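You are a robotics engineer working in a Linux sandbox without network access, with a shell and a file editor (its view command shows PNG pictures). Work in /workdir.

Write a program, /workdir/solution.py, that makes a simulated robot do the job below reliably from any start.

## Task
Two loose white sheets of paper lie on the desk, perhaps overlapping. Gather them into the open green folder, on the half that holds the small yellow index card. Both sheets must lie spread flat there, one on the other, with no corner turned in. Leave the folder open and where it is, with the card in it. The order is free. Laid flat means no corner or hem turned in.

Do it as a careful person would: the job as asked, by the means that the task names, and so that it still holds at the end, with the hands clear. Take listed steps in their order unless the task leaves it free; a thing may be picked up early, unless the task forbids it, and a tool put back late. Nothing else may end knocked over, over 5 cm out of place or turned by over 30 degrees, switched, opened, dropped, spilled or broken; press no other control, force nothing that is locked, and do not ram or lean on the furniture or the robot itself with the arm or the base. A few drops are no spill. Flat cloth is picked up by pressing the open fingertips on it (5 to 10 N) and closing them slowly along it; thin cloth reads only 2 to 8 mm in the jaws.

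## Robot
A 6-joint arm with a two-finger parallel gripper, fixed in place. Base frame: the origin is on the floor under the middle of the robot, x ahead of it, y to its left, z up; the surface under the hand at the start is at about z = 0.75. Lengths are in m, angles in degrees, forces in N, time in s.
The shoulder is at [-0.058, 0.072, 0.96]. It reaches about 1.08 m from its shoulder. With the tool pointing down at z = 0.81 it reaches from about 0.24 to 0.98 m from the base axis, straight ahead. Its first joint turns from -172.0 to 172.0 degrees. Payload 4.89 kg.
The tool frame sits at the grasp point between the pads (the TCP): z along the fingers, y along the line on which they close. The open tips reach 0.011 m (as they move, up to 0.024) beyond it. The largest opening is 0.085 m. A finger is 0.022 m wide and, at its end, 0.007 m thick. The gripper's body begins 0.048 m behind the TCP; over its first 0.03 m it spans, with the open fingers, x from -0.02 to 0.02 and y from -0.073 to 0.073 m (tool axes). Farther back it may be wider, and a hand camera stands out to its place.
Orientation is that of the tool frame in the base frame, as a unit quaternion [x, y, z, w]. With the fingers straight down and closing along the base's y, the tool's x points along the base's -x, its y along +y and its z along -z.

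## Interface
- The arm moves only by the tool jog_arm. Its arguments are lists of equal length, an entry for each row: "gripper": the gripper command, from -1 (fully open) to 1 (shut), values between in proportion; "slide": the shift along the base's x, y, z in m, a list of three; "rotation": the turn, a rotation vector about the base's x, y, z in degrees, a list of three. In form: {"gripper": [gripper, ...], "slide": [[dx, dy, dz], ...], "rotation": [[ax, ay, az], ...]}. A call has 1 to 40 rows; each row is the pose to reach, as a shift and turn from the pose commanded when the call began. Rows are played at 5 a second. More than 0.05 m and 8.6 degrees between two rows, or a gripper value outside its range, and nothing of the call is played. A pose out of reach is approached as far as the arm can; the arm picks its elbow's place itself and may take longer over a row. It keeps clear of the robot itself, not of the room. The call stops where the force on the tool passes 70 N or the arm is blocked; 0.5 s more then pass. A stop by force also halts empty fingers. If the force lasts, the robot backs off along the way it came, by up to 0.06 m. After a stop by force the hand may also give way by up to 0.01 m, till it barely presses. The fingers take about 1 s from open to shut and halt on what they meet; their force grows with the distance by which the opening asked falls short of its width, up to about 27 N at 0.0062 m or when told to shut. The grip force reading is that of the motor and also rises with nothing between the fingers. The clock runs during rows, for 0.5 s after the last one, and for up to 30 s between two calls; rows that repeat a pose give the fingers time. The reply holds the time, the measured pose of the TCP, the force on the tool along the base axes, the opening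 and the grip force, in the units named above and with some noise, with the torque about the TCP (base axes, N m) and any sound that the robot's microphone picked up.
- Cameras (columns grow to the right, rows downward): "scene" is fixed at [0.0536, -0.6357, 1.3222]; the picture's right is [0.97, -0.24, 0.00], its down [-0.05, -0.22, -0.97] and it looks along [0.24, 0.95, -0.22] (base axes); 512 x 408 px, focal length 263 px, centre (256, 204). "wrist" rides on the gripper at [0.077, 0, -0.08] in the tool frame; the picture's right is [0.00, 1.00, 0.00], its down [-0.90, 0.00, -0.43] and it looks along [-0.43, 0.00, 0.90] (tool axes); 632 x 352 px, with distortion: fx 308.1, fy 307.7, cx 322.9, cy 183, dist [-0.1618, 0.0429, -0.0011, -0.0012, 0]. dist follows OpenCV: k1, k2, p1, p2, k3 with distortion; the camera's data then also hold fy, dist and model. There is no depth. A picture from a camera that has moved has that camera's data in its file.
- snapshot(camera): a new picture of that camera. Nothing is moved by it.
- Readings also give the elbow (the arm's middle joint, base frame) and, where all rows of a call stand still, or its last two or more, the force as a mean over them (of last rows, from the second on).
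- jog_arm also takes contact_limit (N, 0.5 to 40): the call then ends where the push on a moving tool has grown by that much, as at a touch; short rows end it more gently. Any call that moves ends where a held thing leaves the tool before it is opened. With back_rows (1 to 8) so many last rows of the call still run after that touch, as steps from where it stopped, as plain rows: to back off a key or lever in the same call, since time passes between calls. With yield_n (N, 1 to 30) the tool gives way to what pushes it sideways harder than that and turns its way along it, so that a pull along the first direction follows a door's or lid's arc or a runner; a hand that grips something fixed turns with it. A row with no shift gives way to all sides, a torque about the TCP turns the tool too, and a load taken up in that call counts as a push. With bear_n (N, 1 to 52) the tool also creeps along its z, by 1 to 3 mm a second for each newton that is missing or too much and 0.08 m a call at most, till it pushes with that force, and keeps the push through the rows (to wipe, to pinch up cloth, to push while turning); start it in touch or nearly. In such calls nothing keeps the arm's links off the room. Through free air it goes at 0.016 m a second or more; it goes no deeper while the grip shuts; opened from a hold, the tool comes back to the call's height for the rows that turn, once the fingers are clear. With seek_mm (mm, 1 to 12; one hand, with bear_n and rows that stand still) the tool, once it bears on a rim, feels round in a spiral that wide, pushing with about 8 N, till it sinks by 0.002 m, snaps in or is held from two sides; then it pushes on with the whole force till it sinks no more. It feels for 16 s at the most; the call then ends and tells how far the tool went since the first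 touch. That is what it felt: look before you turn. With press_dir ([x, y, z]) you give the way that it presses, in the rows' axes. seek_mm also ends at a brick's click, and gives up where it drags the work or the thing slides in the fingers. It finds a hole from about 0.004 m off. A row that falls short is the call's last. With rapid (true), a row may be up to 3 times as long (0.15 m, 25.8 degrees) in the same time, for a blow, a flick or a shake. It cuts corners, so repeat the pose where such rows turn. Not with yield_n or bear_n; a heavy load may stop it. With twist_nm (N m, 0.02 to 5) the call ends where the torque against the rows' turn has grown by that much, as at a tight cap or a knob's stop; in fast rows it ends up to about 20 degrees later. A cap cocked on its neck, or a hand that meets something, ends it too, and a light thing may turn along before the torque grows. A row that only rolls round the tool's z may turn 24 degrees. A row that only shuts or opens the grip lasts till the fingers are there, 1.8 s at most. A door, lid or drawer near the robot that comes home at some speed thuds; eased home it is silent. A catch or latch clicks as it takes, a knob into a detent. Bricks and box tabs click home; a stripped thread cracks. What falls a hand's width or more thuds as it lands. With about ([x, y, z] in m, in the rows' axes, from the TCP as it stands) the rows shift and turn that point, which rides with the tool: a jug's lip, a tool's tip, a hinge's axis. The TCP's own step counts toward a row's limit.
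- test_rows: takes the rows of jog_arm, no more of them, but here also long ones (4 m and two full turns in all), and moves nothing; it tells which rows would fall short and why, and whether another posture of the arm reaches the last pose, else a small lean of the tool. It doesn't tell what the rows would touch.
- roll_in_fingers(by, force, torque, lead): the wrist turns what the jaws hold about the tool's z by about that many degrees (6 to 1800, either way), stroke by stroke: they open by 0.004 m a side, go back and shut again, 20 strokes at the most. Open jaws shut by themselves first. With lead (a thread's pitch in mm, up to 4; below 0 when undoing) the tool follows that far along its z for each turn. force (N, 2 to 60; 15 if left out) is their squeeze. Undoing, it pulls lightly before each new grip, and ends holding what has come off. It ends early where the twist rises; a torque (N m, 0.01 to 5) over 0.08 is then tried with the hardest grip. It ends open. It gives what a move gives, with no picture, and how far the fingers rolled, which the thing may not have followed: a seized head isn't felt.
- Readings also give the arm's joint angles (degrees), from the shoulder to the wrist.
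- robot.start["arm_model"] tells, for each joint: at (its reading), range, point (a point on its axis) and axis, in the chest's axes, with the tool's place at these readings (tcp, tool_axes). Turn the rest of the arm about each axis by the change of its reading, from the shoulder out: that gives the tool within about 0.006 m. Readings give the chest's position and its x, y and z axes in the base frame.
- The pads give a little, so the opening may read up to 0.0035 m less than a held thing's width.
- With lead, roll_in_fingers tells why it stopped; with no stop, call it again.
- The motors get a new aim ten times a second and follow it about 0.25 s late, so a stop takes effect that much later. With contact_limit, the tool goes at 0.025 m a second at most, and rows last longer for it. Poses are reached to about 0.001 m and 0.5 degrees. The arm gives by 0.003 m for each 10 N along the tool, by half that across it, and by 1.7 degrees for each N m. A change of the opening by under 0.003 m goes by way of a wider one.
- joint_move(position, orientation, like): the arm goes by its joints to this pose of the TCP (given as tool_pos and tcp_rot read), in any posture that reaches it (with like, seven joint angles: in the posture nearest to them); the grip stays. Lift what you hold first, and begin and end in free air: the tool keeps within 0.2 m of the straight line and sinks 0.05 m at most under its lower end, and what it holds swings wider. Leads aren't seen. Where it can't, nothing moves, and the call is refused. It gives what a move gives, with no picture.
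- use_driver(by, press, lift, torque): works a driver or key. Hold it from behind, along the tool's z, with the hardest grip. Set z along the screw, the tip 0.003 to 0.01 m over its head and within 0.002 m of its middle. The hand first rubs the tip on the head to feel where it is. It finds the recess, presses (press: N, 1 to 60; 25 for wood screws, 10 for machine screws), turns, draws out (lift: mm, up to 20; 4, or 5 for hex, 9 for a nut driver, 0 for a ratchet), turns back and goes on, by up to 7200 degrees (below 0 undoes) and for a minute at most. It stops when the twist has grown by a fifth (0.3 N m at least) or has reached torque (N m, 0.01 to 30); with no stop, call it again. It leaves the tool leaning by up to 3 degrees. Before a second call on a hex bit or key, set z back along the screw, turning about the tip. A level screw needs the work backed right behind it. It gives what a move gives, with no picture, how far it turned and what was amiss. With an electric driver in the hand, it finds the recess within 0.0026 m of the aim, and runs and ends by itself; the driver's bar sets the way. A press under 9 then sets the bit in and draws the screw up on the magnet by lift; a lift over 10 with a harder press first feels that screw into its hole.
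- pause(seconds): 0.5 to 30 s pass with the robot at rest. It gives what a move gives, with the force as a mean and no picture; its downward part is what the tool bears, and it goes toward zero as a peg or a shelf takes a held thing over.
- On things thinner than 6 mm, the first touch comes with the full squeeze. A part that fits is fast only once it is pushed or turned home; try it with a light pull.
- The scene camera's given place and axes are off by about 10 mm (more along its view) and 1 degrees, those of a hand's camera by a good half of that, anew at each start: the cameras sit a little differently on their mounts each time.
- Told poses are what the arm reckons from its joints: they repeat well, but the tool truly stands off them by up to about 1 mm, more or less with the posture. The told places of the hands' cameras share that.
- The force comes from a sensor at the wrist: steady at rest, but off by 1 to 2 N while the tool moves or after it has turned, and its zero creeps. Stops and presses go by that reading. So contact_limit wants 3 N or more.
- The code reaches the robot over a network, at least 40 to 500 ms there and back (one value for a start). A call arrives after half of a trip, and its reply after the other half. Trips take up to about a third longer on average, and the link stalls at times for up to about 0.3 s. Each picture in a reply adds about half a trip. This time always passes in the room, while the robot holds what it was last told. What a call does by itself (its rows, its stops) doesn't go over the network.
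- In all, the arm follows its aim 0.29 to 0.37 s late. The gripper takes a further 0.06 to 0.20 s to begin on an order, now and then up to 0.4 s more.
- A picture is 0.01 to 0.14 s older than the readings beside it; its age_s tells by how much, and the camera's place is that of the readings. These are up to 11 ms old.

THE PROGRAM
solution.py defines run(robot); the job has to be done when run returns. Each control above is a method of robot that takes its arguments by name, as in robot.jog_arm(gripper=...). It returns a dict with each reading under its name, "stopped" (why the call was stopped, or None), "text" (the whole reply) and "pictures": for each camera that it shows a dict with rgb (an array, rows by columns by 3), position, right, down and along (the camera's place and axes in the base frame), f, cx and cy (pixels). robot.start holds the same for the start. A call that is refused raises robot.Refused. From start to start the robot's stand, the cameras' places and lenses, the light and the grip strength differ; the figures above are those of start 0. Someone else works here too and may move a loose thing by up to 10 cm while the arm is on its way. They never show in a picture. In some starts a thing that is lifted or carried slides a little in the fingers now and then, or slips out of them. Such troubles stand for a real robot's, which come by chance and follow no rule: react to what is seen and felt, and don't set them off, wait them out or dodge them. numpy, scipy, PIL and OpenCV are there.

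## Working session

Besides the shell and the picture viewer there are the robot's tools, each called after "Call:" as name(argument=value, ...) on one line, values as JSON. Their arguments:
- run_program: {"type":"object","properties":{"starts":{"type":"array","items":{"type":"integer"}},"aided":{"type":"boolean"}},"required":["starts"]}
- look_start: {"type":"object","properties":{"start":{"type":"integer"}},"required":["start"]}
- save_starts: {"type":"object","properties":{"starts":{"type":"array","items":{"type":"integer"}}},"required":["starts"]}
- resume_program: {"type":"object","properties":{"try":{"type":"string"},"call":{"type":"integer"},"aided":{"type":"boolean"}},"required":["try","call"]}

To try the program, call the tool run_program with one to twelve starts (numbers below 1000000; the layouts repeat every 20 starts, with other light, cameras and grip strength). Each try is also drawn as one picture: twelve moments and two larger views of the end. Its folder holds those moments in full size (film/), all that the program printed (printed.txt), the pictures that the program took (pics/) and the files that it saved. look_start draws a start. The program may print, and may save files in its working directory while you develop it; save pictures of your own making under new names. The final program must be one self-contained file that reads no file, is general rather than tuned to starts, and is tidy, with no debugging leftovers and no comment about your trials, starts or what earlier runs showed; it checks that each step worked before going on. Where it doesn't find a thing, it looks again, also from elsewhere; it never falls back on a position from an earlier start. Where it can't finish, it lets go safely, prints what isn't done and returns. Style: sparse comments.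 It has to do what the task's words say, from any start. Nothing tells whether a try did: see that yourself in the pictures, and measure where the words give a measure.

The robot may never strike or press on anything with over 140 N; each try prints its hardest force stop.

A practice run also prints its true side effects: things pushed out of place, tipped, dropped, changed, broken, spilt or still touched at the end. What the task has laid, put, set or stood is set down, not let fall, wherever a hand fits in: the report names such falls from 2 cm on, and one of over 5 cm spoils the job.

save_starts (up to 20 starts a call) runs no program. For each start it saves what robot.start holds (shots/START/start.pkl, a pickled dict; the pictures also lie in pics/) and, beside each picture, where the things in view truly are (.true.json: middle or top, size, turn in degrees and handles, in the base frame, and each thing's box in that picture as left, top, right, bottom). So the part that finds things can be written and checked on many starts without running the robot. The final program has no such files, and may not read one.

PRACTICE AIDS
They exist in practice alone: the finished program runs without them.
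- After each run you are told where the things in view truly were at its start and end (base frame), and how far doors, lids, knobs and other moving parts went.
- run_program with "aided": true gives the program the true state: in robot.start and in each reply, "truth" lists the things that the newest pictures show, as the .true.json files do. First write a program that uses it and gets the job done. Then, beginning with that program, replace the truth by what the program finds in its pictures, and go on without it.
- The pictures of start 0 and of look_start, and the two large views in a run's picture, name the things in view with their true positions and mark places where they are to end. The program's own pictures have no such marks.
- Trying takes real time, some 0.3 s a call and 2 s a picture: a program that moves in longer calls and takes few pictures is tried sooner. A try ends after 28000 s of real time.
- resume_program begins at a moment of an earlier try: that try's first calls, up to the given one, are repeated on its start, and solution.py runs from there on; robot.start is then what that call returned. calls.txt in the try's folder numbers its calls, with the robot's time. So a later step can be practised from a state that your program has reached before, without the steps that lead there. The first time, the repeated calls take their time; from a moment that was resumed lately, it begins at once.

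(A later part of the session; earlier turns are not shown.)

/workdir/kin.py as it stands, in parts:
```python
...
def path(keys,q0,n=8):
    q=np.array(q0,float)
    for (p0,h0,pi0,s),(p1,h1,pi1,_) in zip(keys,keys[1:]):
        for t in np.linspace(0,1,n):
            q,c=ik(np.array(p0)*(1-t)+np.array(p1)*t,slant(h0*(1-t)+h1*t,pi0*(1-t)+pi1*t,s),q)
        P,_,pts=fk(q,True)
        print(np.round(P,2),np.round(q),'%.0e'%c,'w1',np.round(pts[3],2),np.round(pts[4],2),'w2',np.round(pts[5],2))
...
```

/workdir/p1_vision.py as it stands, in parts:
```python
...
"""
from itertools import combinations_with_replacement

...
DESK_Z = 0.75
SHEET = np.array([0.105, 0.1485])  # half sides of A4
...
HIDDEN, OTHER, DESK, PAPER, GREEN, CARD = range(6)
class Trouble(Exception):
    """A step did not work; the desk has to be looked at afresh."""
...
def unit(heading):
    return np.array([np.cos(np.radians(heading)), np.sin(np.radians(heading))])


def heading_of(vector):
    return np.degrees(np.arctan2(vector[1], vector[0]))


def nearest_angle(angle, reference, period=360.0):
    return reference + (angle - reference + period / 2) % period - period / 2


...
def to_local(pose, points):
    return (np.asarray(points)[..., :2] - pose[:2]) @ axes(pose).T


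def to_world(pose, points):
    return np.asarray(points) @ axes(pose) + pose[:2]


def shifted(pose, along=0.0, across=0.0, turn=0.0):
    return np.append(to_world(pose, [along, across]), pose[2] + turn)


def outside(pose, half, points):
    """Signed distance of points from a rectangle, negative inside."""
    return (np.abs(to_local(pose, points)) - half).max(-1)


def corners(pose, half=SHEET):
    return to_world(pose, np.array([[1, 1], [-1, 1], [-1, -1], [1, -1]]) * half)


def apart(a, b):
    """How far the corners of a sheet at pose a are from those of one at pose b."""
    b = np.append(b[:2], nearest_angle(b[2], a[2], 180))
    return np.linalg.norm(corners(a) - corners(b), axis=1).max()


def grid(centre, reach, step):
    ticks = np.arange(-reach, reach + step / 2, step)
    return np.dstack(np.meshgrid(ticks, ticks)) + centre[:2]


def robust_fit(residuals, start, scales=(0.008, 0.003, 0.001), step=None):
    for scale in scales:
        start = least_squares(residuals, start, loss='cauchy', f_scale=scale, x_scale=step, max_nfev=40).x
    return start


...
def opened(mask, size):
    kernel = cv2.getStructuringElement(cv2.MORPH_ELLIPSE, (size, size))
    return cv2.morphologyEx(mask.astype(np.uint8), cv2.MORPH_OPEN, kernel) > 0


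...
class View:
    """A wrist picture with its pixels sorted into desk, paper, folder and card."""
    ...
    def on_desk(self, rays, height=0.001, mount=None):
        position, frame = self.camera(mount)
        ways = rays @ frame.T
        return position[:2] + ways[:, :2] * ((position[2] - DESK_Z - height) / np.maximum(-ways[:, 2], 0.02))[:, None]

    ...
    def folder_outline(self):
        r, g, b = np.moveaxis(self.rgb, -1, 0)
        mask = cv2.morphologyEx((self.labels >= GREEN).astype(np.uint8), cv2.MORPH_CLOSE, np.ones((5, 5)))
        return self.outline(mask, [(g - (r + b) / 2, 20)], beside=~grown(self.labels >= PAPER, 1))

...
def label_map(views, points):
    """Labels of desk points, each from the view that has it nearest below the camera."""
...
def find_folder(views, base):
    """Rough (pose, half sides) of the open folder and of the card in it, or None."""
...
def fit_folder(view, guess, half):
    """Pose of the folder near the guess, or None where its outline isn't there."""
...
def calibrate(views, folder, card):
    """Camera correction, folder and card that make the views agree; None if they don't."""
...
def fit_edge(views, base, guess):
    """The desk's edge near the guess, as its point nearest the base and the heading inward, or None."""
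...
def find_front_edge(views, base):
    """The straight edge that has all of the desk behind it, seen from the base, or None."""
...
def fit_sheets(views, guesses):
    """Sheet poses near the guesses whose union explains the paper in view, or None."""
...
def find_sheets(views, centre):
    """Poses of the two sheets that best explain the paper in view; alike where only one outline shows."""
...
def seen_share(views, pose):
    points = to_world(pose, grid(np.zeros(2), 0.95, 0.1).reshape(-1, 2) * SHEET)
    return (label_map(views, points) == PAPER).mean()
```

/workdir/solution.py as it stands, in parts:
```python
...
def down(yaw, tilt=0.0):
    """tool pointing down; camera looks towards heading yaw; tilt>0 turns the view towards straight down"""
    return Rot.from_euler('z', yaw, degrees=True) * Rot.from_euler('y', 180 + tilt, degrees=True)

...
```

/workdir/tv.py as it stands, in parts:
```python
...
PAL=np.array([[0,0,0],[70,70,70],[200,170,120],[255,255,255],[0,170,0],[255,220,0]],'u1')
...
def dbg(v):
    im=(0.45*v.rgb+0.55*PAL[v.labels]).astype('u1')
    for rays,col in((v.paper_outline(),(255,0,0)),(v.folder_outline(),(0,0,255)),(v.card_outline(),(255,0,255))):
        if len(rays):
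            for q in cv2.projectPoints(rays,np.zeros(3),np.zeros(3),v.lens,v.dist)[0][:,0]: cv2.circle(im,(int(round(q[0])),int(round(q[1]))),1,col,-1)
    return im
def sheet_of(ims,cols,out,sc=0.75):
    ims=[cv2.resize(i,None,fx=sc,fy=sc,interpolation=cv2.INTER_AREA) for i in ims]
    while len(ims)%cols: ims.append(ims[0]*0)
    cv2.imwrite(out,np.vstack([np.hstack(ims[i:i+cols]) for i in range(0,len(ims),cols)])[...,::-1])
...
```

```bash
cd /workdir && cat > p2_arm.py <<'E'


# ---------- the arm ----------
# A tool pose is (x, y, z, yaw, roll, tilt, grip); with no roll and tilt the fingers point down.

OPEN, AJAR, HALF_OPEN, LOOSE, SHUT = -1.0, -0.2, 0.0, 0.7, 1.0
TRAVEL_HEIGHT = 0.13


def orientation(pose):
    return Rotation.from_euler('ZXY', pose[3:6] + [0, 0, 180], degrees=True)


def upright(point, height, yaw, grip):
    return np.array([point[0], point[1], DESK_Z + height, yaw, 0, 0, grip])


def lifted(pose, height):
    return np.concatenate([pose[:2], [max(pose[2], DESK_Z + height)], pose[3:]])


def between(path, most):
    """Poses along a path that differ by no more than the given steps."""
    poses = []
    for a, b in zip(path, path[1:]):
        poses += list(np.linspace(a, b, 2 + int(np.linalg.norm((b - a) / most)))[1:])
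    return poses


class Arm:
    """Moves the tool through absolute poses and raises Trouble where it doesn't arrive."""

    def __init__(self, robot):
        self.robot, self.reply = robot, robot.start
        self.base = np.add(robot.start['arm_model']['point'][0], robot.start['chest position'])[:2]
        self.pose = upright(self.base, 0, self.azimuth(robot.start['tool_pos']), OPEN)
        self.sync()

    def azimuth(self, point):
        return heading_of(point[:2] - self.base)

    def sync(self):
        angles = Rotation.from_quat(self.reply['tcp_rot']).as_euler('ZXY', degrees=True) - [0, 0, 180]
        self.pose = np.concatenate([self.reply['tool_pos'], nearest_angle(angles, self.pose[3:6]), self.pose[6:]])

    def rows(self, poses):
        undo = orientation(self.pose).inv()
        return {'gripper': [float(p[6]) for p in poses],
                'slide': [(p[:3] - self.pose[:3]).tolist() for p in poses],
                'rotation': [(orientation(p) * undo).as_rotvec(degrees=True).tolist() for p in poses]}

    def reaches(self, *path):
        poses = between([self.pose, *path], [0.3] * 3 + [40] * 3 + [9])
        return 'fall short' not in self.robot.test_rows(**self.rows(poses))['text']

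    def move(self, *path, step=0.04, turn=6.0, grip_step=9.0, rest=2, **feel):
        """Plays the path; True where it ended early at the touch that was asked for."""
        poses = between([self.pose, *path], [step] * 3 + [turn] * 3 + [grip_step])
        poses += poses[-1:] * rest
        for part in np.array_split(np.array(poses), 1 + len(poses) // 28):
            self.reply = self.robot.jog_arm(**self.rows(part), **feel)
            self.pose = part[-1]
            stop = self.reply['stopped'] or ('out of reach' in self.reply['text'] and 'out of reach')
            if not stop and np.linalg.norm(self.pose[:3] - self.reply['tool_pos']) > 0.03:
                stop = 'the tool is not where it was sent'
            if stop or feel:
                self.sync()
            if stop and 'contact_limit' in feel and 'as was asked' in stop:
                return True
            if stop:
                raise Trouble(f'a move fell short ({stop})')
        return False

    def route(self, goal):
        """A way through free air, clear of the desk and of the robot's base."""
        start, end = lifted(self.pose, TRAVEL_HEIGHT), lifted(goal, TRAVEL_HEIGHT)
        middle = (start + end) / 2
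        middle[:2] = self.base + unit(self.azimuth(middle)) * max(np.linalg.norm(middle[:2] - self.base), 0.38)
        return start, middle, end, goal

    def travel(self, goal):
        self.move(*self.route(goal))
        self.sync()

    def press(self, pose, force):
        """Sets the fingertips on the desk under the pose and bears on them."""
        self.travel(lifted(pose, 0.04))
        for _ in range(3):
            if not self.move(pose, step=0.004, rest=0, contact_limit=3):
                raise Trouble('the fingertips met nothing')
            if self.pose[2] < DESK_Z + 0.03:
                self.move(self.pose, bear_n=force)
                return
        raise Trouble('the fingertips met something above the desk')

    def rise(self):
        self.move(lifted(self.pose, 0.035), step=0.005, rest=0)
        self.move(lifted(self.pose, TRAVEL_HEIGHT))

    def holds_paper(self):
        return self.pose[6] == SHUT and 0.0006 < self.reply['opening'] < 0.01

    def picture(self, mount):
        picture = self.robot.snapshot(camera='wrist')['pictures']['wrist']
        return View(picture, self.pose[:3], orientation(self.pose), self.reply['opening'], mount)
E
cat > p3_job.py <<'E'


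# ---------- the job ----------

LANE = 0.13  # sheets are turned with their middle this far from the desk's front edge
PICK_OFFSET = 0.40  # the pick place lies this far to the side, where the slanted hand clears the base
OVERHANG = 0.045
GRIP_DEPTH = 0.008
SETTLING = 0.006  # a released sheet straightens away from the fingers by this much
SLANT, SKEW = 45.0, 30.0  # the skew keeps the last joint in range at the folder
SPINE = 0.012  # half width of the folder's spine
PADS = np.array([[x, y] for x in (-0.011, 0.011) for y in (-0.029, 0.029)])


def filled(pose, half):
    ticks = [np.linspace(-h, h, 2 + int(h / 0.01)) for h in half]
    return to_world(pose, np.dstack(np.meshgrid(*ticks)).reshape(-1, 2))


def intrusion(route, points):
    """How deep a sheet that follows the route cuts into the points, with a margin."""
    return sum(np.maximum(0.015 - outside(pose, SHEET, points), 0).sum()
               for pose in between(route, [0.02, 0.02, 8]))


def mean_pose(poses):
    return np.mean([np.append(p[:2], nearest_angle(p[2], poses[0][2], 180)) for p in poses], axis=0)


class Job:
    def __init__(self, robot):
        self.arm = Arm(robot)
        self.mount = np.zeros(6)
        self.folder = self.folder_half = self.card = self.card_half = None
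        self.edge = self.away = self.clutter = self.sheets = None
        self.laid = self.nudges = 0

    # looking

    def look(self, pose):
        self.arm.travel(pose)
        return self.arm.picture(self.mount)

    def look_at(self, point, yaw, height):
        """A picture with the point in the part that the fingers leave free, the camera at that height."""
        azimuth = self.arm.azimuth(point)
        spot = point[:2] - unit(yaw) * (0.29 * height - 0.077)
        for back in np.arange(0, 0.45, 0.04):
            pose = upright(spot - back * unit(azimuth), height - 0.08, nearest_angle(yaw, azimuth), OPEN)
            if np.linalg.norm(pose[:2] - self.arm.base) < 0.76 and self.arm.reaches(*self.arm.route(pose)):
                return self.look(pose)
        raise Trouble('no place to look from')

    def look_at_folder(self, folder):
        return self.look_at(folder, nearest_angle(folder[2] + 90, self.arm.azimuth(folder), 180), 0.46)

    def sweep(self, radius, offset):
        """Pictures from an arc round the base, as far as the desk goes."""
        def view(azimuth):
            return self.look(upright(self.arm.base + radius * unit(azimuth), 0.45, azimuth, OPEN))

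        first = self.arm.azimuth(self.arm.pose) + offset
        views = [view(first)]
        for way in (35, -35):
            for azimuth in first + way * np.arange(1, 5):
                if (label_map(views, grid(self.arm.base + 0.6 * unit(azimuth), 0.06, 0.02)) >= DESK).mean() < 0.3:
                    break
                views.append(view(azimuth))
        return views

    def measure_folder(self, views):
        """Finds folder and card, and corrects the camera's mounting with them."""
        rough = find_folder(views, self.arm.base)
        if rough is None:
            return
        views += [self.look_at_folder(rough[0][0]), self.look_at(rough[1][0], rough[0][0][2], 0.40)]
        exact = calibrate(views, *rough)
        if exact is not None:
            self.mount[:], (self.folder, self.folder_half), (card, self.card_half) = exact
            self.card = np.append(to_local(self.folder, card), card[2] - self.folder[2])

    def survey(self):
        """Looks over the whole desk, from other places too while something is missing."""
        views, sheets = [], None
        for radius, offset in ((0.5, 0), (0.57, 17), (0.44, -9)):
            views = self.sweep(radius, offset) + (views if self.folder is not None else [])
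            if self.folder is None:
                self.measure_folder(views)
            if self.folder is not None and self.edge is None:
                self.edge = find_front_edge(views, self.arm.base)
            if self.edge is not None:
                sheets = find_sheets(views, shifted(self.edge, 0.35)) or sheets
            if sheets and (apart(*sheets) > 0.02 or self.laid >= 2):
                break
        for name, thing in (('folder', self.folder), ("desk's edge", self.edge), ('sheets', sheets)):
            if thing is None:
                raise Trouble(f'the {name} could not be found')
        self.sheets = sheets
        self.folder[2] = nearest_angle(self.folder[2], self.edge[2])
        self.away = np.sign(self.folder[2] - self.edge[2])
        points = grid(shifted(self.edge, 0.35), 0.7, 0.015)
        self.clutter = points[opened(label_map(views, points) == OTHER, 2) & (to_local(self.edge, points)[..., 0] > 0.03)]

    def track(self, view, *expected):
        """Updates the sheets that the view shows; the expected ones must be among them."""
        fitted = fit_sheets([view], self.sheets)
        if fitted is None or any(seen_share([view], fitted[i]) < 0.6 for i in expected):
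            raise Trouble('a sheet is not where it was expected')
        self.sheets = [new if seen_share([view], new) >= 0.6 else old for new, old in zip(fitted, self.sheets)]

    def inspect_folder(self):
        view = self.look_at_folder(self.folder)
        folder = fit_folder(view, self.folder, self.folder_half)
        if folder is None or np.linalg.norm(folder[:2] - self.folder[:2]) > 0.03:
            guess = self.folder if folder is None else folder
            view = self.look_at(guess, self.arm.azimuth(guess), 0.5)
            folder = fit_folder(view, guess, self.folder_half)
        if folder is None:
            raise Trouble('the folder is not where it was expected')
        self.folder = folder
        on_it = [i for i in range(2) if outside(folder, self.folder_half, self.sheets[i]) < 0]
        if on_it:
            self.track(view, *on_it)

    # sliding

    def target(self):
        return shifted(self.folder, (self.folder_half[0] + SPINE) / 2)

    def spill(self, sheet):
        """How far the sheet sticks out over the folder's half."""
        half = [(self.folder_half[0] - SPINE) / 2, self.folder_half[1]]
        return outside(self.target(), half, corners(sheet)).max()

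    def press_place(self, moving, route):
        """Where on the first sheet of those moving to set the fingertips, or None."""
        sheet, end = route[0], route[-1]
        card = shifted(self.folder, *self.card)
        best, least = None, np.inf
        for turn in np.arange(-360, 361, 90):
            twist = max(abs(p[2] + turn - self.arm.azimuth(p)) for p in (sheet, end))
            if twist > 125:
                continue
            spots = np.dstack(np.meshgrid(*[np.arange(0.002 - h, h, 0.004) for h in SHEET])).reshape(-1, 2)
            pads = spots[:, None] + to_world(np.array([0, 0, turn]), PADS)
            tips = spots[:, None] + to_world(np.array([0, 0, turn]), PADS * [0, 1])
            at = to_world(sheet, pads)
            usable = np.minimum(*[to_local(self.edge, to_world(p, pads))[..., 0].min(1) for p in (sheet, end)]) > 0.01
            usable &= np.linalg.norm(at - self.arm.base, axis=-1).max(1) < 0.97
            cost = np.linalg.norm(spots, axis=1) + 0.0001 * twist + 0.2 * np.linalg.norm(at[:, 0] - self.arm.base, axis=1)
            for i, other in enumerate(self.sheets):
                if i in moving:
                    usable &= outside(other, SHEET, to_world(sheet, tips)).max(1) < -0.001
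                else:
                    gap = outside(other, SHEET, at).min(1)
                    usable &= gap > 0.002
                    cost += 3 * np.maximum(0.015 - gap, 0)
            cost += 0.2 * (outside(card, self.card_half, at).min(1) < 0.02)
            cost += 0.05 * (outside(self.folder, self.folder_half, at).min(1) < 0)
            cost[~usable] = np.inf
            if cost.min() < least:
                best, least = np.append(spots[cost.argmin()], turn), cost.min()
        return best

    def slide(self, moving, route, force):
        """Drags sheets with the fingertips so that the route's first pose ends at its last."""
        place = self.press_place(moving, route)
        if place is None:
            raise Trouble('no place to press on the sheet')
        hand = [shifted(pose, *place) for pose in [route[0], *between(route, [0.03, 0.03, 10])]]
        self.arm.press(upright(hand[0], 0.012, hand[0][2], HALF_OPEN), force)
        height = self.arm.pose[2] - DESK_Z
        self.arm.move(*[upright(h, height, h[2], HALF_OPEN) for h in hand[1:]], step=0.016, turn=5.5, bear_n=force)
        self.arm.rise()
        for i in moving:
            sheet = self.sheets[i]
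            self.sheets[i] = shifted(route[-1], *to_local(route[0], sheet), sheet[2] - route[0][2])

    def route_to(self, moving, goal):
        """A way to the front of the desk and along it that keeps off the other things."""
        sheet = self.sheets[moving[0]]
        firm = np.vstack([self.clutter, filled(self.folder, self.folder_half)])
        others = [filled(s, SHEET) for i, s in enumerate(self.sheets) if i not in moving]
        routes = []
        for aside in (0, -0.02, 0.02, -0.05, 0.05):
            first = sheet + np.append(aside * unit(self.edge[2] + 90), 0)
            for drift in (0, -0.06, 0.06, -0.15, 0.15):
                lane = to_world(self.edge, [LANE, to_local(self.edge, first)[1] + drift])
                routes.append([sheet, first, np.append(lane, sheet[2]), goal])
        return min(routes, key=lambda r: 5 * intrusion(r, firm) + sum(intrusion(r, o) for o in others)
                   + 0.1 * np.linalg.norm(np.diff(r, axis=0)[:, :2], axis=1).sum())

    def bring_to_edge(self, moving):
        """Slides a sheet until its long side hangs over the desk's edge; gives its pose."""
        for _ in range(5):
            sheet = self.sheets[moving[0]]
            sheet[2] = nearest_angle(sheet[2], self.edge[2], 180)
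            goal = shifted(self.edge, SHEET[0] - OVERHANG, self.away * PICK_OFFSET)
            hanging = -to_local(self.edge, corners(sheet)[1:3])[:, 0]
            if np.abs(hanging - OVERHANG).max() < 0.007 and apart(sheet, goal) < 0.03:
                return sheet
            if apart(sheet, goal) < 0.13:
                self.slide(moving, [sheet, goal], 6)
            else:
                self.slide(moving, self.route_to(moving, shifted(self.edge, LANE, self.away * PICK_OFFSET)), 6)
            view = self.look_at(self.sheets[moving[0]], self.edge[2], 0.38)
            self.track(view, *moving)
            edge = fit_edge([view], self.arm.base, self.edge)
            if edge is None:
                raise Trouble("the desk's edge is not where it was expected")
            self.edge = edge
        raise Trouble('the sheet does not follow the fingertips')

    # carrying

    def slanted(self, place, height, grip):
        """The tool pose at a place whose fingers point along its heading, one above the other."""
        return np.array([*place[:2], DESK_Z + height, place[2] + 90 * self.away, -SLANT * self.away, SKEW, grip])

    def take(self, sheet):
        def at(depth, height, grip):
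            return self.slanted(shifted(sheet, depth - SHEET[0]), height, grip)

        self.arm.travel(at(-0.06, 0.04, AJAR))
        self.arm.move(at(-0.055, 0.0065, AJAR), step=0.02)
        self.arm.move(at(0.022, 0.0065, AJAR), step=0.012)
        self.arm.move(at(0.022, 0.0435, AJAR), step=0.008, rest=0)
        self.arm.move(at(GRIP_DEPTH, 0.0405, SHUT), grip_step=0.16, rest=4)
        if not self.arm.holds_paper():
            raise Trouble('the fingers missed the sheet')

    def release_place(self):
        return shifted(self.target(), GRIP_DEPTH - SHEET[0] - SETTLING)

    def carry_route(self):
        """Places of the gripped edge from the pick place to where the sheet waits beside the folder."""
        entry = shifted(self.release_place(), 0.22, 0.08 * self.away)
        turn_in = self.away * to_local(self.edge, entry)[1] + 0.05
        lane = (0.05, PICK_OFFSET, 0), (0.07, PICK_OFFSET, 45), (0.17, PICK_OFFSET - 0.08, 90), (0.17, turn_in, 90)
        return [shifted(self.edge, depth, self.away * side, self.away * turn) for depth, side, turn in lane] + [entry]

    def carry(self, *poses, step):
        self.arm.move(*poses, step=step, turn=4)
        if not self.arm.holds_paper():
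            raise Trouble('the sheet slipped out of the fingers')

    def lay(self):
        *lane, entry = self.carry_route()
        self.carry(*[self.slanted(place, 0.048, SHUT) for place in lane], self.slanted(entry, 0.058, SHUT), step=0.02)
        self.arm.sync()
        self.arm.picture(self.mount)
        place = self.release_place()
        self.carry(self.slanted(shifted(place, 0.03), 0.048, SHUT), step=0.012)
        self.carry(self.slanted(place, 0.034, SHUT), step=0.006)
        self.let_go()

    def let_go(self):
        """Lowers and frees a held sheet, then draws the hand clear."""
        arm = self.arm
        if abs(arm.pose[4]) > SLANT / 2 and arm.pose[2] < DESK_Z + 0.1:
            place = np.append(arm.pose[:2], arm.pose[3] - 90 * self.away)
            if arm.holds_paper():
                arm.move(self.slanted(place, 0.034, SHUT), step=0.006, rest=0)
            height, grip = arm.pose[2] - DESK_Z, min(arm.pose[6], LOOSE)
            arm.move(self.slanted(place, height, grip), grip_step=0.11)
            arm.move(self.slanted(shifted(place, -0.05), height + 0.008, grip), step=0.008, rest=0)
        arm.rise()

    def fetch(self, index):
        alike = [i for i in range(2) if apart(self.sheets[i], self.sheets[index]) < 0.02]
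        moving = sorted(alike, key=lambda i: i != index)
        self.track(self.look_at(self.sheets[index], self.arm.azimuth(self.sheets[index]), 0.48), index)
        self.take(self.bring_to_edge(moving))
        self.lay()
        self.laid += len(moving)
        self.nudges = 0
        for i in moving:
            self.sheets[i] = self.target()

    def step(self):
        """Does the next thing that the desk's state calls for; False once there is none."""
        if self.sheets is None:
            self.survey()
        self.inspect_folder()
        target = self.target()
        errors = [apart(sheet, target) for sheet in self.sheets]
        placed = [i for i in range(2) if errors[i] < 0.035]
        worse = int(np.argmax(errors))
        if len(placed) == 2 and apart(*self.sheets) > 0.02 and self.press_place([worse], [self.sheets[worse]]) is not None:
            placed.remove(worse)
        if placed and self.nudges < 3:
            middle = mean_pose([self.sheets[i] for i in placed])
            if apart(middle, target) > 0.004 and max(self.spill(self.sheets[i]) for i in placed) > -0.001:
                self.nudges += 1
                self.slide(placed, [middle, np.append(target[:2], nearest_angle(target[2], middle[2], 180))], 3.5)
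                return True
        if len(placed) == 2:
            return False
        way = [shifted(place, SHEET[0]) for place in self.carry_route()] + [target]
        self.fetch(max((i for i in range(2) if i not in placed),
                       key=lambda i: intrusion(way, filled(self.sheets[i], SHEET + 0.05))))
        return True

    def shortcomings(self):
        if self.sheets is None:
            return ['the sheets were not seen on the folder']
        notes = [f'a sheet sticks out of the folder by {100 * self.spill(sheet):.0f} cm'
                 for sheet in self.sheets if self.spill(sheet) > 0.008]
        return notes or (['only one sheet was laid'] if self.laid < 2 else [])


def run(robot):
    job = Job(robot)
    troubles = 0
    for _ in range(30):
        try:
            if not job.step():
                break
        except (Trouble, robot.Refused) as trouble:
            print(f'Setback: {trouble}.')
            troubles += 1
            job.sheets = None
            for _ in range(3):
                with suppress(Trouble, robot.Refused):
                    job.let_go()
                    break
            if troubles == 8:
                break
    notes = job.shortcomings()
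    print('Not done: ' + '; '.join(notes) + '.' if notes else 'Both sheets lie in the folder.')
E
sed -i 's/^from itertools import combinations_with_replacement/from contextlib import suppress\nfrom itertools import combinations_with_replacement/; /^UP = /d' p1_vision.py
cat > harness.py <<'E'


# ================= practice harness (not part of the solution) =================
import pickle, time, traceback
_LOG = open('log.txt', 'w'); _TR = []; _LAST = {}
def _log(*a): print(*a, file=_LOG, flush=True)
def _tpose(t):
    c = np.array(t['own_corners']); return np.append(c.mean(0)[:2], heading_of(c[1]-c[0]+c[2]-c[3]))
def _f(p): return '(%.4f %.4f %.1f)' % (p[0], p[1], nearest_angle(p[2], 0, 180))
def _truth(r):
    s = ''
    for t in r.get('truth', []):
        if t['name'] == 'sheet of paper': s += ' S%s top %.3f op %.2f' % (_f(_tpose(t)), t['top_z'], t['lies_open'])
    for t in r.get('truth', []):
        if t['name'] == 'index card': s += ' card %s %s' % (t['centre'][:2], t['yaw'])
        elif t['name'] == 'open folder': s += ' fold %s %s' % (t['top'][:2], t['yaw'])
    return s
class _Proxy:
    def __init__(s, r): s.r = r; s.start = r.start; s.Refused = r.Refused; s.last = r.start; s.n = 0
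    def test_rows(s, **k):
        r = s.r.test_rows(**k); s.n += 1
        if 'short' in r['text']: _log('    test', r['text'][:120])
        return r
    def jog_arm(s, **k):
        r = s.last = s.r.jog_arm(**k); s.n += 1
        _log('    #%d t=%.1f' % (s.n, r['time']), len(k['gripper']), r['tool_pos'], 'F', r['force'], 'op', r['opening'], 'j', [round(x) for x in r['joint angles']],
             {a: b for a, b in k.items() if a not in ('gripper', 'slide', 'rotation')} or '', (r['stopped'] or '')[:70], 'REACH' if 'out of reach' in r['text'] else '',
             [l for l in r['text'].split('\n') if 'sound' in l or 'heard' in l] or '')
        return r
    def snapshot(s, **k):
        r = s.r.snapshot(**k); s.n += 1
        _TR.append((s.n, r['pictures']['wrist'], r.get('truth', []), {k: s.last[k] for k in ('tool_pos', 'tcp_rot', 'opening')}))
        _log('  pic %d #%d' % (len(_TR) - 1, s.n), _truth(r))
        return r
def _wrap(name):
    f = getattr(Job, name)
    def g(self, *a, **k):
        _log(name, [np.round(x, 3).tolist() for x in a if not isinstance(x, View) and name not in ('measure_folder',)])
        try: return f(self, *a, **k)
        except Trouble as e: _log('!! TROUBLE in', name, e); raise
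        finally:
            if name in ('track', 'survey', 'inspect_folder') and self.sheets is not None:
                _log('  est', *[_f(s) for s in self.sheets], 'target', _f(self.target()), 'edge', _f(self.edge))
            _LAST['job'] = self
    setattr(Job, name, g)
for _n in ('survey', 'measure_folder', 'track', 'inspect_folder', 'slide', 'take', 'lay', 'let_go', 'fetch'): _wrap(_n)
_run = run
def run(robot):
    p = _Proxy(robot)
    try: _run(p)
    except Exception: _log(traceback.format_exc()); raise
    finally:
        j = _LAST.get('job')
        pickle.dump({'tr': _TR, 'mount': j.mount if j else None}, open('tr.pkl', 'wb'))
E
cat > build.sh <<'E'
#!/bin/bash
cd /workdir
cat p1_vision.py p2_arm.py p3_job.py > final.py
if [ "$1" = dev ]; then cat final.py harness.py $2 > solution.py; else cp final.py solution.py; fi
python3 -c "import ast;ast.parse(open('solution.py').read())" && python3 -m pyflakes final.py 2>/dev/null; wc -l solution.py
E
chmod +x build.sh; ./build.sh dev
```

```text
872 solution.py
```

Call:
run_program(starts=[0,1,2], aided=true)

```text
start 0: the program ran to its end; ended at 200 s after 124 calls; force stops 0; side effects: none; picture: runs/006_start0/film.png
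truly, at the start (base frame, m): sheet of paper middle [0.704, 0.47, 0.751], its own corners [[0.526, 0.433, 0.75], [0.679, 0.29, 0.75], [0.882, 0.507, 0.752], [0.728, 0.65, 0.751]], 100% lying open; open folder top [0.443, 0.678, 0.751], turned -19.0 degrees; sheet of paper middle [0.849, 0.323, 0.751], its own corners [[0.672, 0.285, 0.75], [0.826, 0.143, 0.75], [1.027, 0.362, 0.751], [0.872, 0.504, 0.752]], 100% lying open; folder cover middle [0.212, 0.758, 0.751], turned to 180.0 degrees (shut 0.0, open 180.0); green folder middle [0.438, 0.68, 0.753], turned -19.0 degrees; index card middle [0.443, 0.678, 0.752], turned -45.0 degrees
truly, at the end (base frame, m): sheet of paper middle [0.704, 0.47, 0.751], its own corners [[0.526, 0.433, 0.75], [0.679, 0.29, 0.75], [0.882, 0.507, 0.752], [0.728, 0.65, 0.751]], 100% lying open; open folder top [0.443, 0.678, 0.751], turned -19.0 degrees; sheet of paper middle [0.849, 0.323, 0.751], its own corners [[0.672, 0.285, 0.75], [0.826, 0.143, 0.75], [1.027, 0.362, 0.751], [0.872, 0.504, 0.752]], 100% lying open; folder cover middle [0.212, 0.758, 0.751], turned to 180.0 degrees (shut 0.0, open 180.0); green folder middle [0.438, 0.68, 0.753], turned -19.0 degrees; index card middle [0.443, 0.678, 0.752], turned -45.0 degrees; left monitor screen middle [0.588, 0.947, 1.003], turned to 0.0 degrees (shut 0.0, open 12.0)
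truly, parts that move: folder cover turns from 0 (shut) to 180 (open) degrees: 180 at the start, 180 to 180 on the way, 180 at the end; left monitor screen turns from 0 (shut) to 12 (open) degrees: 0 at the start, 0 to 0 on the way, 0 at the end; left monitor dimmer key slides from 0 (shut) to 2 (open) mm: -0 at the start, -0 to -0 on the way, -0 at the end; left monitor brighter key slides from 0 (shut) to 2 (open) mm: -0 at the start, -0 to -0 on the way, -0 at the end; left monitor power key slides from 0 (shut) to 2 (open) mm: -0 at the start, -0 to -0 on the way, -0 at the end; right monitor power key slides from 0 (shut) to 2 (open) mm: -0 at the start, -0 to -0 on the way, -0 at the end; right monitor brighter key slides from 0 (shut) to 2 (open) mm: -0 at the start, -0 to -0 on the way, -0 at the end
Setback: the folder is not where it was expected.
Setback: the folder is not where it was expected.
Setback: the folder is not where it was expected.
Setback: the folder is not where it was expected.
Setback: the folder is not where it was expected.
Setback: the folder is not where it was expected.
Setback: the folder is not where it was expected.
Setback: the folder is not where it was expected.
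Not done: the sheets were not seen on the folder.

start 1: the program ran to its end; ended at 243 s after 125 calls; force stops 0; side effects: none; picture: runs/006_start1/film.png
truly, at the start (base frame, m): sheet of paper middle [0.668, 0.506, 0.751], its own corners [[0.49, 0.469, 0.75], [0.644, 0.325, 0.75], [0.846, 0.543, 0.752], [0.693, 0.686, 0.751]], 100% lying open; open folder top [0.407, 0.714, 0.751], turned -19.0 degrees; sheet of paper middle [0.814, 0.359, 0.751], its own corners [[0.636, 0.32, 0.75], [0.791, 0.178, 0.75], [0.992, 0.397, 0.751], [0.837, 0.539, 0.752]], 100% lying open; green folder middle [0.403, 0.715, 0.753], turned -19.0 degrees; index card middle [0.407, 0.714, 0.752], turned -45.0 degrees; folder cover middle [0.177, 0.793, 0.751], turned to 180.0 degrees (shut 0.0, open 180.0)
truly, at the end (base frame, m): sheet of paper middle [0.668, 0.506, 0.751], its own corners [[0.49, 0.469, 0.75], [0.644, 0.325, 0.75], [0.846, 0.543, 0.752], [0.693, 0.686, 0.751]], 100% lying open; open folder top [0.407, 0.714, 0.751], turned -19.0 degrees; sheet of paper middle [0.814, 0.359, 0.751], its own corners [[0.636, 0.32, 0.75], [0.791, 0.178, 0.75], [0.992, 0.397, 0.751], [0.837, 0.539, 0.752]], 100% lying open; green folder middle [0.403, 0.715, 0.753], turned -19.0 degrees; index card middle [0.407, 0.714, 0.752], turned -45.0 degrees; left monitor screen middle [0.552, 0.983, 1.003], turned to 0.0 degrees (shut 0.0, open 12.0); folder cover middle [0.177, 0.793, 0.751], turned to 180.0 degrees (shut 0.0, open 180.0)
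truly, parts that move: folder cover turns from 0 (shut) to 180 (open) degrees: 180 at the start, 180 to 180 on the way, 180 at the end; left monitor screen turns from 0 (shut) to 12 (open) degrees: 0 at the start, 0 to 0 on the way, 0 at the end; left monitor dimmer key slides from 0 (shut) to 2 (open) mm: -0 at the start, -0 to -0 on the way, -0 at the end; left monitor brighter key slides from 0 (shut) to 2 (open) mm: -0 at the start, -0 to -0 on the way, -0 at the end; left monitor power key slides from 0 (shut) to 2 (open) mm: -0 at the start, -0 to -0 on the way, -0 at the end; right monitor power key slides from 0 (shut) to 2 (open) mm: -0 at the start, -0 to -0 on the way, -0 at the end; right monitor brighter key slides from 0 (shut) to 2 (open) mm: -0 at the start, -0 to -0 on the way, -0 at the end; right monitor dimmer key slides from 0 (shut) to 2 (open) mm: -0 at the start, -0 to -0 on the way, -0 at the end
Setback: the folder is not where it was expected.
Setback: the folder is not where it was expected.
Setback: the folder is not where it was expected.
Setback: the folder is not where it was expected.
Setback: the folder is not where it was expected.
Setback: the folder is not where it was expected.
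Setback: the folder is not where it was expected.
Setback: the folder is not where it was expected.
Not done: the sheets were not seen on the folder.

start 2: the program ran to its end; ended at 267 s after 104 calls; force stops 0; side effects: none; picture: runs/006_start2/film.png
truly, at the start (base frame, m): sheet of paper middle [0.633, 0.47, 0.751], its own corners [[0.455, 0.433, 0.75], [0.608, 0.29, 0.75], [0.811, 0.507, 0.752], [0.657, 0.65, 0.751]], 100% lying open; open folder top [0.372, 0.678, 0.751], turned -19.0 degrees; sheet of paper middle [0.779, 0.323, 0.751], its own corners [[0.601, 0.285, 0.75], [0.756, 0.143, 0.75], [0.956, 0.362, 0.751], [0.801, 0.504, 0.752]], 100% lying open; right monitor power key middle [0.824, 0.023, 0.866], slid to -0.0 (shut 0.0, open 0.002); right monitor brighter key middle [0.844, 0.041, 0.867], slid to -0.0 (shut 0.0, open 0.002); right monitor dimmer key middle [0.86, 0.055, 0.868], slid to -0.0 (shut 0.0, open 0.002)
truly, at the end (base frame, m): sheet of paper middle [0.372, 0.677, 0.752], its own corners [[0.224, 0.572, 0.751], [0.422, 0.503, 0.751], [0.521, 0.783, 0.752], [0.323, 0.852, 0.751]], 100% lying open; open folder top [0.372, 0.678, 0.751], turned -19.0 degrees; sheet of paper middle [0.374, 0.678, 0.753], its own corners [[0.226, 0.573, 0.752], [0.424, 0.504, 0.752], [0.522, 0.784, 0.753], [0.324, 0.853, 0.752]], 100% lying open; folder cover middle [0.141, 0.758, 0.751], turned to 180.0 degrees (shut 0.0, open 180.0); green folder middle [0.368, 0.68, 0.753], turned -19.0 degrees; left monitor screen middle [0.517, 0.947, 1.003], turned to 0.0 degrees (shut 0.0, open 12.0)
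truly, parts that move: right monitor power key slides from 0 (shut) to 2 (open) mm: -0 at the start, -0 to -0 on the way, -0 at the end; right monitor brighter key slides from 0 (shut) to 2 (open) mm: -0 at the start, -0 to -0 on the way, -0 at the end; right monitor dimmer key slides from 0 (shut) to 2 (open) mm: -0 at the start, -0 to -0 on the way, -0 at the end; folder cover turns from 0 (shut) to 180 (open) degrees: 180 at the start, 180 to 180 on the way, 180 at the end; left monitor screen turns from 0 (shut) to 12 (open) degrees: 0 at the start, 0 to 0 on the way, 0 at the end; left monitor dimmer key slides from 0 (shut) to 2 (open) mm: -0 at the start, -0 to -0 on the way, -0 at the end; left monitor brighter key slides from 0 (shut) to 2 (open) mm: -0 at the start, -0 to -0 on the way, -0 at the end; left monitor power key slides from 0 (shut) to 2 (open) mm: -0 at the start, -0 to -0 on the way, -0 at the end
Both sheets lie in the folder.
```

```bash
cd /workdir && head -30 runs/006_start0/log.txt | cut -c1-200; cat > rv.py <<'E'
import pickle,sys
exec(open('/workdir/final.py').read())
from tv import PAL,dbg,sheet_of,tpose
def load(run):
    d=pickle.load(open(f'/workdir/runs/{run}/tr.pkl','rb')); return d['tr'],d['mount']
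def view(t,mount):
    n,p,tr,r=t; return View(p,np.array(r['tool_pos']),Rotation.from_quat(r['tcp_rot']),r['opening'],mount)
if __name__=='__main__':
    ims=[]
    for a in sys.argv[2:]:
        run,ks=a.split(':'); TR,m=load(run)
        for k in ks.split(','):
            ims.append(TR[int(k[:-1])][1]['rgb'] if k[-1]=='r' else dbg(view(TR[int(k)],m)))
    c=int(sys.argv[1]); sheet_of(ims,c,'/workdir/pics/a.png',min(1,3/c))
E
python3 rv.py 3 006_start0:4,5,6 006_start1:5,6,7
```

```text
survey []
    #1 t=4.3 18 [0.221, 0.4728, 1.1997] F [2.1, -0.9, -6.4] op 0.0851 j [56, -1, 0, 82, 81, 90, -15]    
  pic 0 #2  S(0.7038 0.4700 -43.0) top 0.752 op 1.00 S(0.8492 0.3235 -42.6) top 0.752 op 1.00 fold [0.443, 0.678] -19.0
    #3 t=8.1 14 [0.463, 0.2952, 1.2008] F [1.9, -0.6, -3.5] op 0.0851 j [21, -1, 0, 82, 82, 90, -16]    
  pic 1 #4  S(0.7038 0.4700 -43.0) top 0.752 op 1.00 S(0.8492 0.3235 -42.6) top 0.752 op 1.00 fold [0.443, 0.678] -19.0
    #5 t=11.8 14 [0.5603, 0.0108, 1.1995] F [0.4, -0.5, -0.5] op 0.0851 j [-14, -1, 0, 83, 82, 90, -15]    
  pic 2 #6  S(0.7038 0.4700 -43.0) top 0.752 op 1.00 S(0.8492 0.3235 -42.6) top 0.752 op 1.00 fold [0.443, 0.678] -19.0
measure_folder []
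    #8 t=18.3 26 [0.311, 0.6739, 1.1297] F [2.4, -0.7, -6.1] op 0.0851 j [59, 31, 0, 53, 84, 90, -12]    
  pic 3 #9  S(0.7038 0.4700 -43.0) top 0.752 op 1.00 S(0.8492 0.3235 -42.6) top 0.752 op 1.00 fold [0.443, 0.678] -19.0 card [0.443, 0.678] -45.0
    #11 t=23.4 20 [0.3962, 0.6663, 1.0705] F [-0.5, -0.3, 2.1] op 0.0851 j [53, 35, 0, 55, 90, 90, 71]    
  pic 4 #12  S(0.7038 0.4700 -43.0) top 0.752 op 1.00 S(0.8492 0.3235 -42.6) top 0.752 op 1.00 fold [0.443, 0.678] -19.0 card [0.443, 0.678] -45.0
    #13 t=30.3 24 [0.1567, 0.5617, 1.2] F [3.0, -0.5, -7.1] op 0.0851 j [67, 9, 0, 72, 81, 90, -14]    
  pic 5 #14  S(0.7038 0.4700 -43.0) top 0.752 op 1.00 S(0.8492 0.3235 -42.6) top 0.752 op 1.00 fold [0.443, 0.678] -19.0
    #15 t=34.4 16 [0.4617, 0.4043, 1.1997] F [0.9, -0.1, -4.9] op 0.0851 j [32, 9, 0, 72, 81, 90, -14]    
  pic 6 #16  S(0.7038 0.4700 -43.0) top 0.752 op 1.00 S(0.8492 0.3235 -42.6) top 0.752 op 1.00 fold [0.443, 0.678] -19.0
    #17 t=38.5 16 [0.6207, 0.1013, 1.2003] F [0.9, 0.3, -1.2] op 0.0851 j [-3, 9, 0, 72, 81, 90, -13]    
  pic 7 #18  S(0.7038 0.4700 -43.0) top 0.752 op 1.00 S(0.8492 0.3235 -42.6) top 0.752 op 1.00 fold [0.443, 0.678] -19.0
  est (0.8496 0.3214 -42.6) (0.7035 0.4690 -43.0) target (0.4434 0.6769 -19.1) edge (0.2628 0.2024 45.0)
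inspect_folder []
    #20 t=44.9 24 [0.3034, 0.6661, 1.1299] F [2.5, -0.7, -7.6] op 0.0851 j [59, 29, 0, 55, 84, 90, -12]    
  pic 8 #21  S(0.7038 0.4700 -43.0) top 0.752 op 1.00 S(0.8492 0.3235 -42.6) top 0.752 op 1.00 fold [0.443, 0.678] -19.0 card [0.443, 0.678] -45.0
    #23 t=47.2 6 [0.2986, 0.6553, 1.1696] F [2.3, -0.9, -6.3] op 0.0851 j [59, 28, 0, 50, 78, 90, -11]    
  pic 9 #24  S(0.7038 0.4700 -43.0) top 0.752 op 1.00 S(0.8492 0.3235 -42.6) top 0.752 op 1.00 fold [0.443, 0.678] -19.0 card [0.443, 0.678] -45.0
!! TROUBLE in inspect_folder the folder is not where it was expected
  est (0.8496 0.3214 -42.6) (0.7035 0.4690 -43.0) target (0.4434 0.6769 -19.1) edge (0.2628 0.2024 45.0)
let_go []
    #25 t=48.3 1 [0.2986, 0.6553, 1.1696] F [2.5, -1.0, -6.2] op 0.0851 j [59, 28, 0, 50, 78, 90, -11]    
    #26 t=49.6 3 [0.2986, 0.6553, 1.1696] F [2.5, -1.2, -6.3] op 0.0851 j [59, 28, 0, 50, 78, 90, -11]    
survey []
```

View /workdir/pics/a.png

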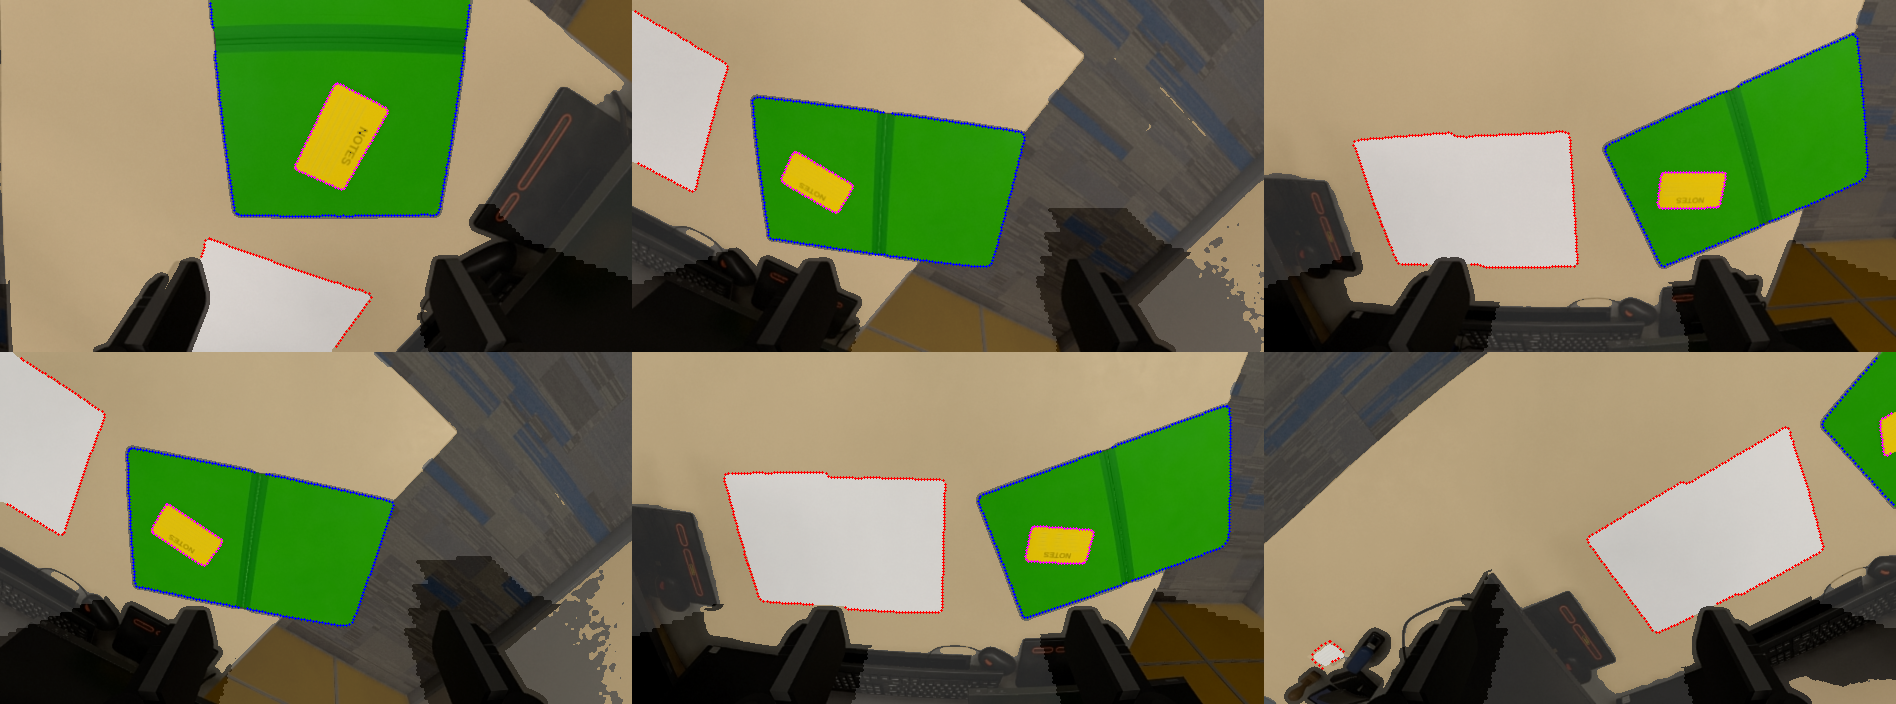

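```bash
cd /workdir && cat > t1.py <<'E'
from rv import *
TR,m=load('006_start0'); base=np.array([.06,0]); mount=np.zeros(6)
V=[view(t,mount) for t in TR[:5]]
rough=find_folder(V[:3],base); ex=calibrate(V,*rough); print(rough,ex)
mount[:]=ex[0]
v=view(TR[8],mount); pts=v.on_desk(v.folder_outline()); f,h=ex[1]
print(len(pts),np.percentile(outside(f,h,pts),[5,25,50,75,95]))
print(fit_folder(v,f,h))
for sc in ((0.05,),(0.05,0.01),(0.05, 0.01, 0.003, 0.001)):
    print(robust_fit(lambda p: outside(p, h, pts), f, sc, [0.01, 0.01, 3]))
E
python3 t1.py;python3 rv.py 3 006_start0:3,8,9
```

```text
((array([3.29182684e-01, 7.27597713e-01, 3.41211372e+02]), array([0.25012749, 0.16205391])), (array([  0.45300001,   0.68900001, 135.0000267 ]), array([0.06505385, 0.04101221]))) (array([ 0.00241702, -0.00519436,  0.00405266,  0.00393334,  0.0019302 ,
        0.01072752]), (array([3.21884148e-01, 7.18877986e-01, 3.40947174e+02]), array([0.24516245, 0.15366454])), (array([  0.44264652,   0.67760778, 135.00360815]), array([0.06414389, 0.03869996])))
71 [0.00010301 0.00026649 0.00037902 0.00048324 0.00065525]
None
[3.21791556e-01 7.19521452e-01 3.40944138e+02]
[3.21789820e-01 7.19518442e-01 3.40942615e+02]
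[3.21748815e-01 7.19446695e-01 3.40907308e+02]
```

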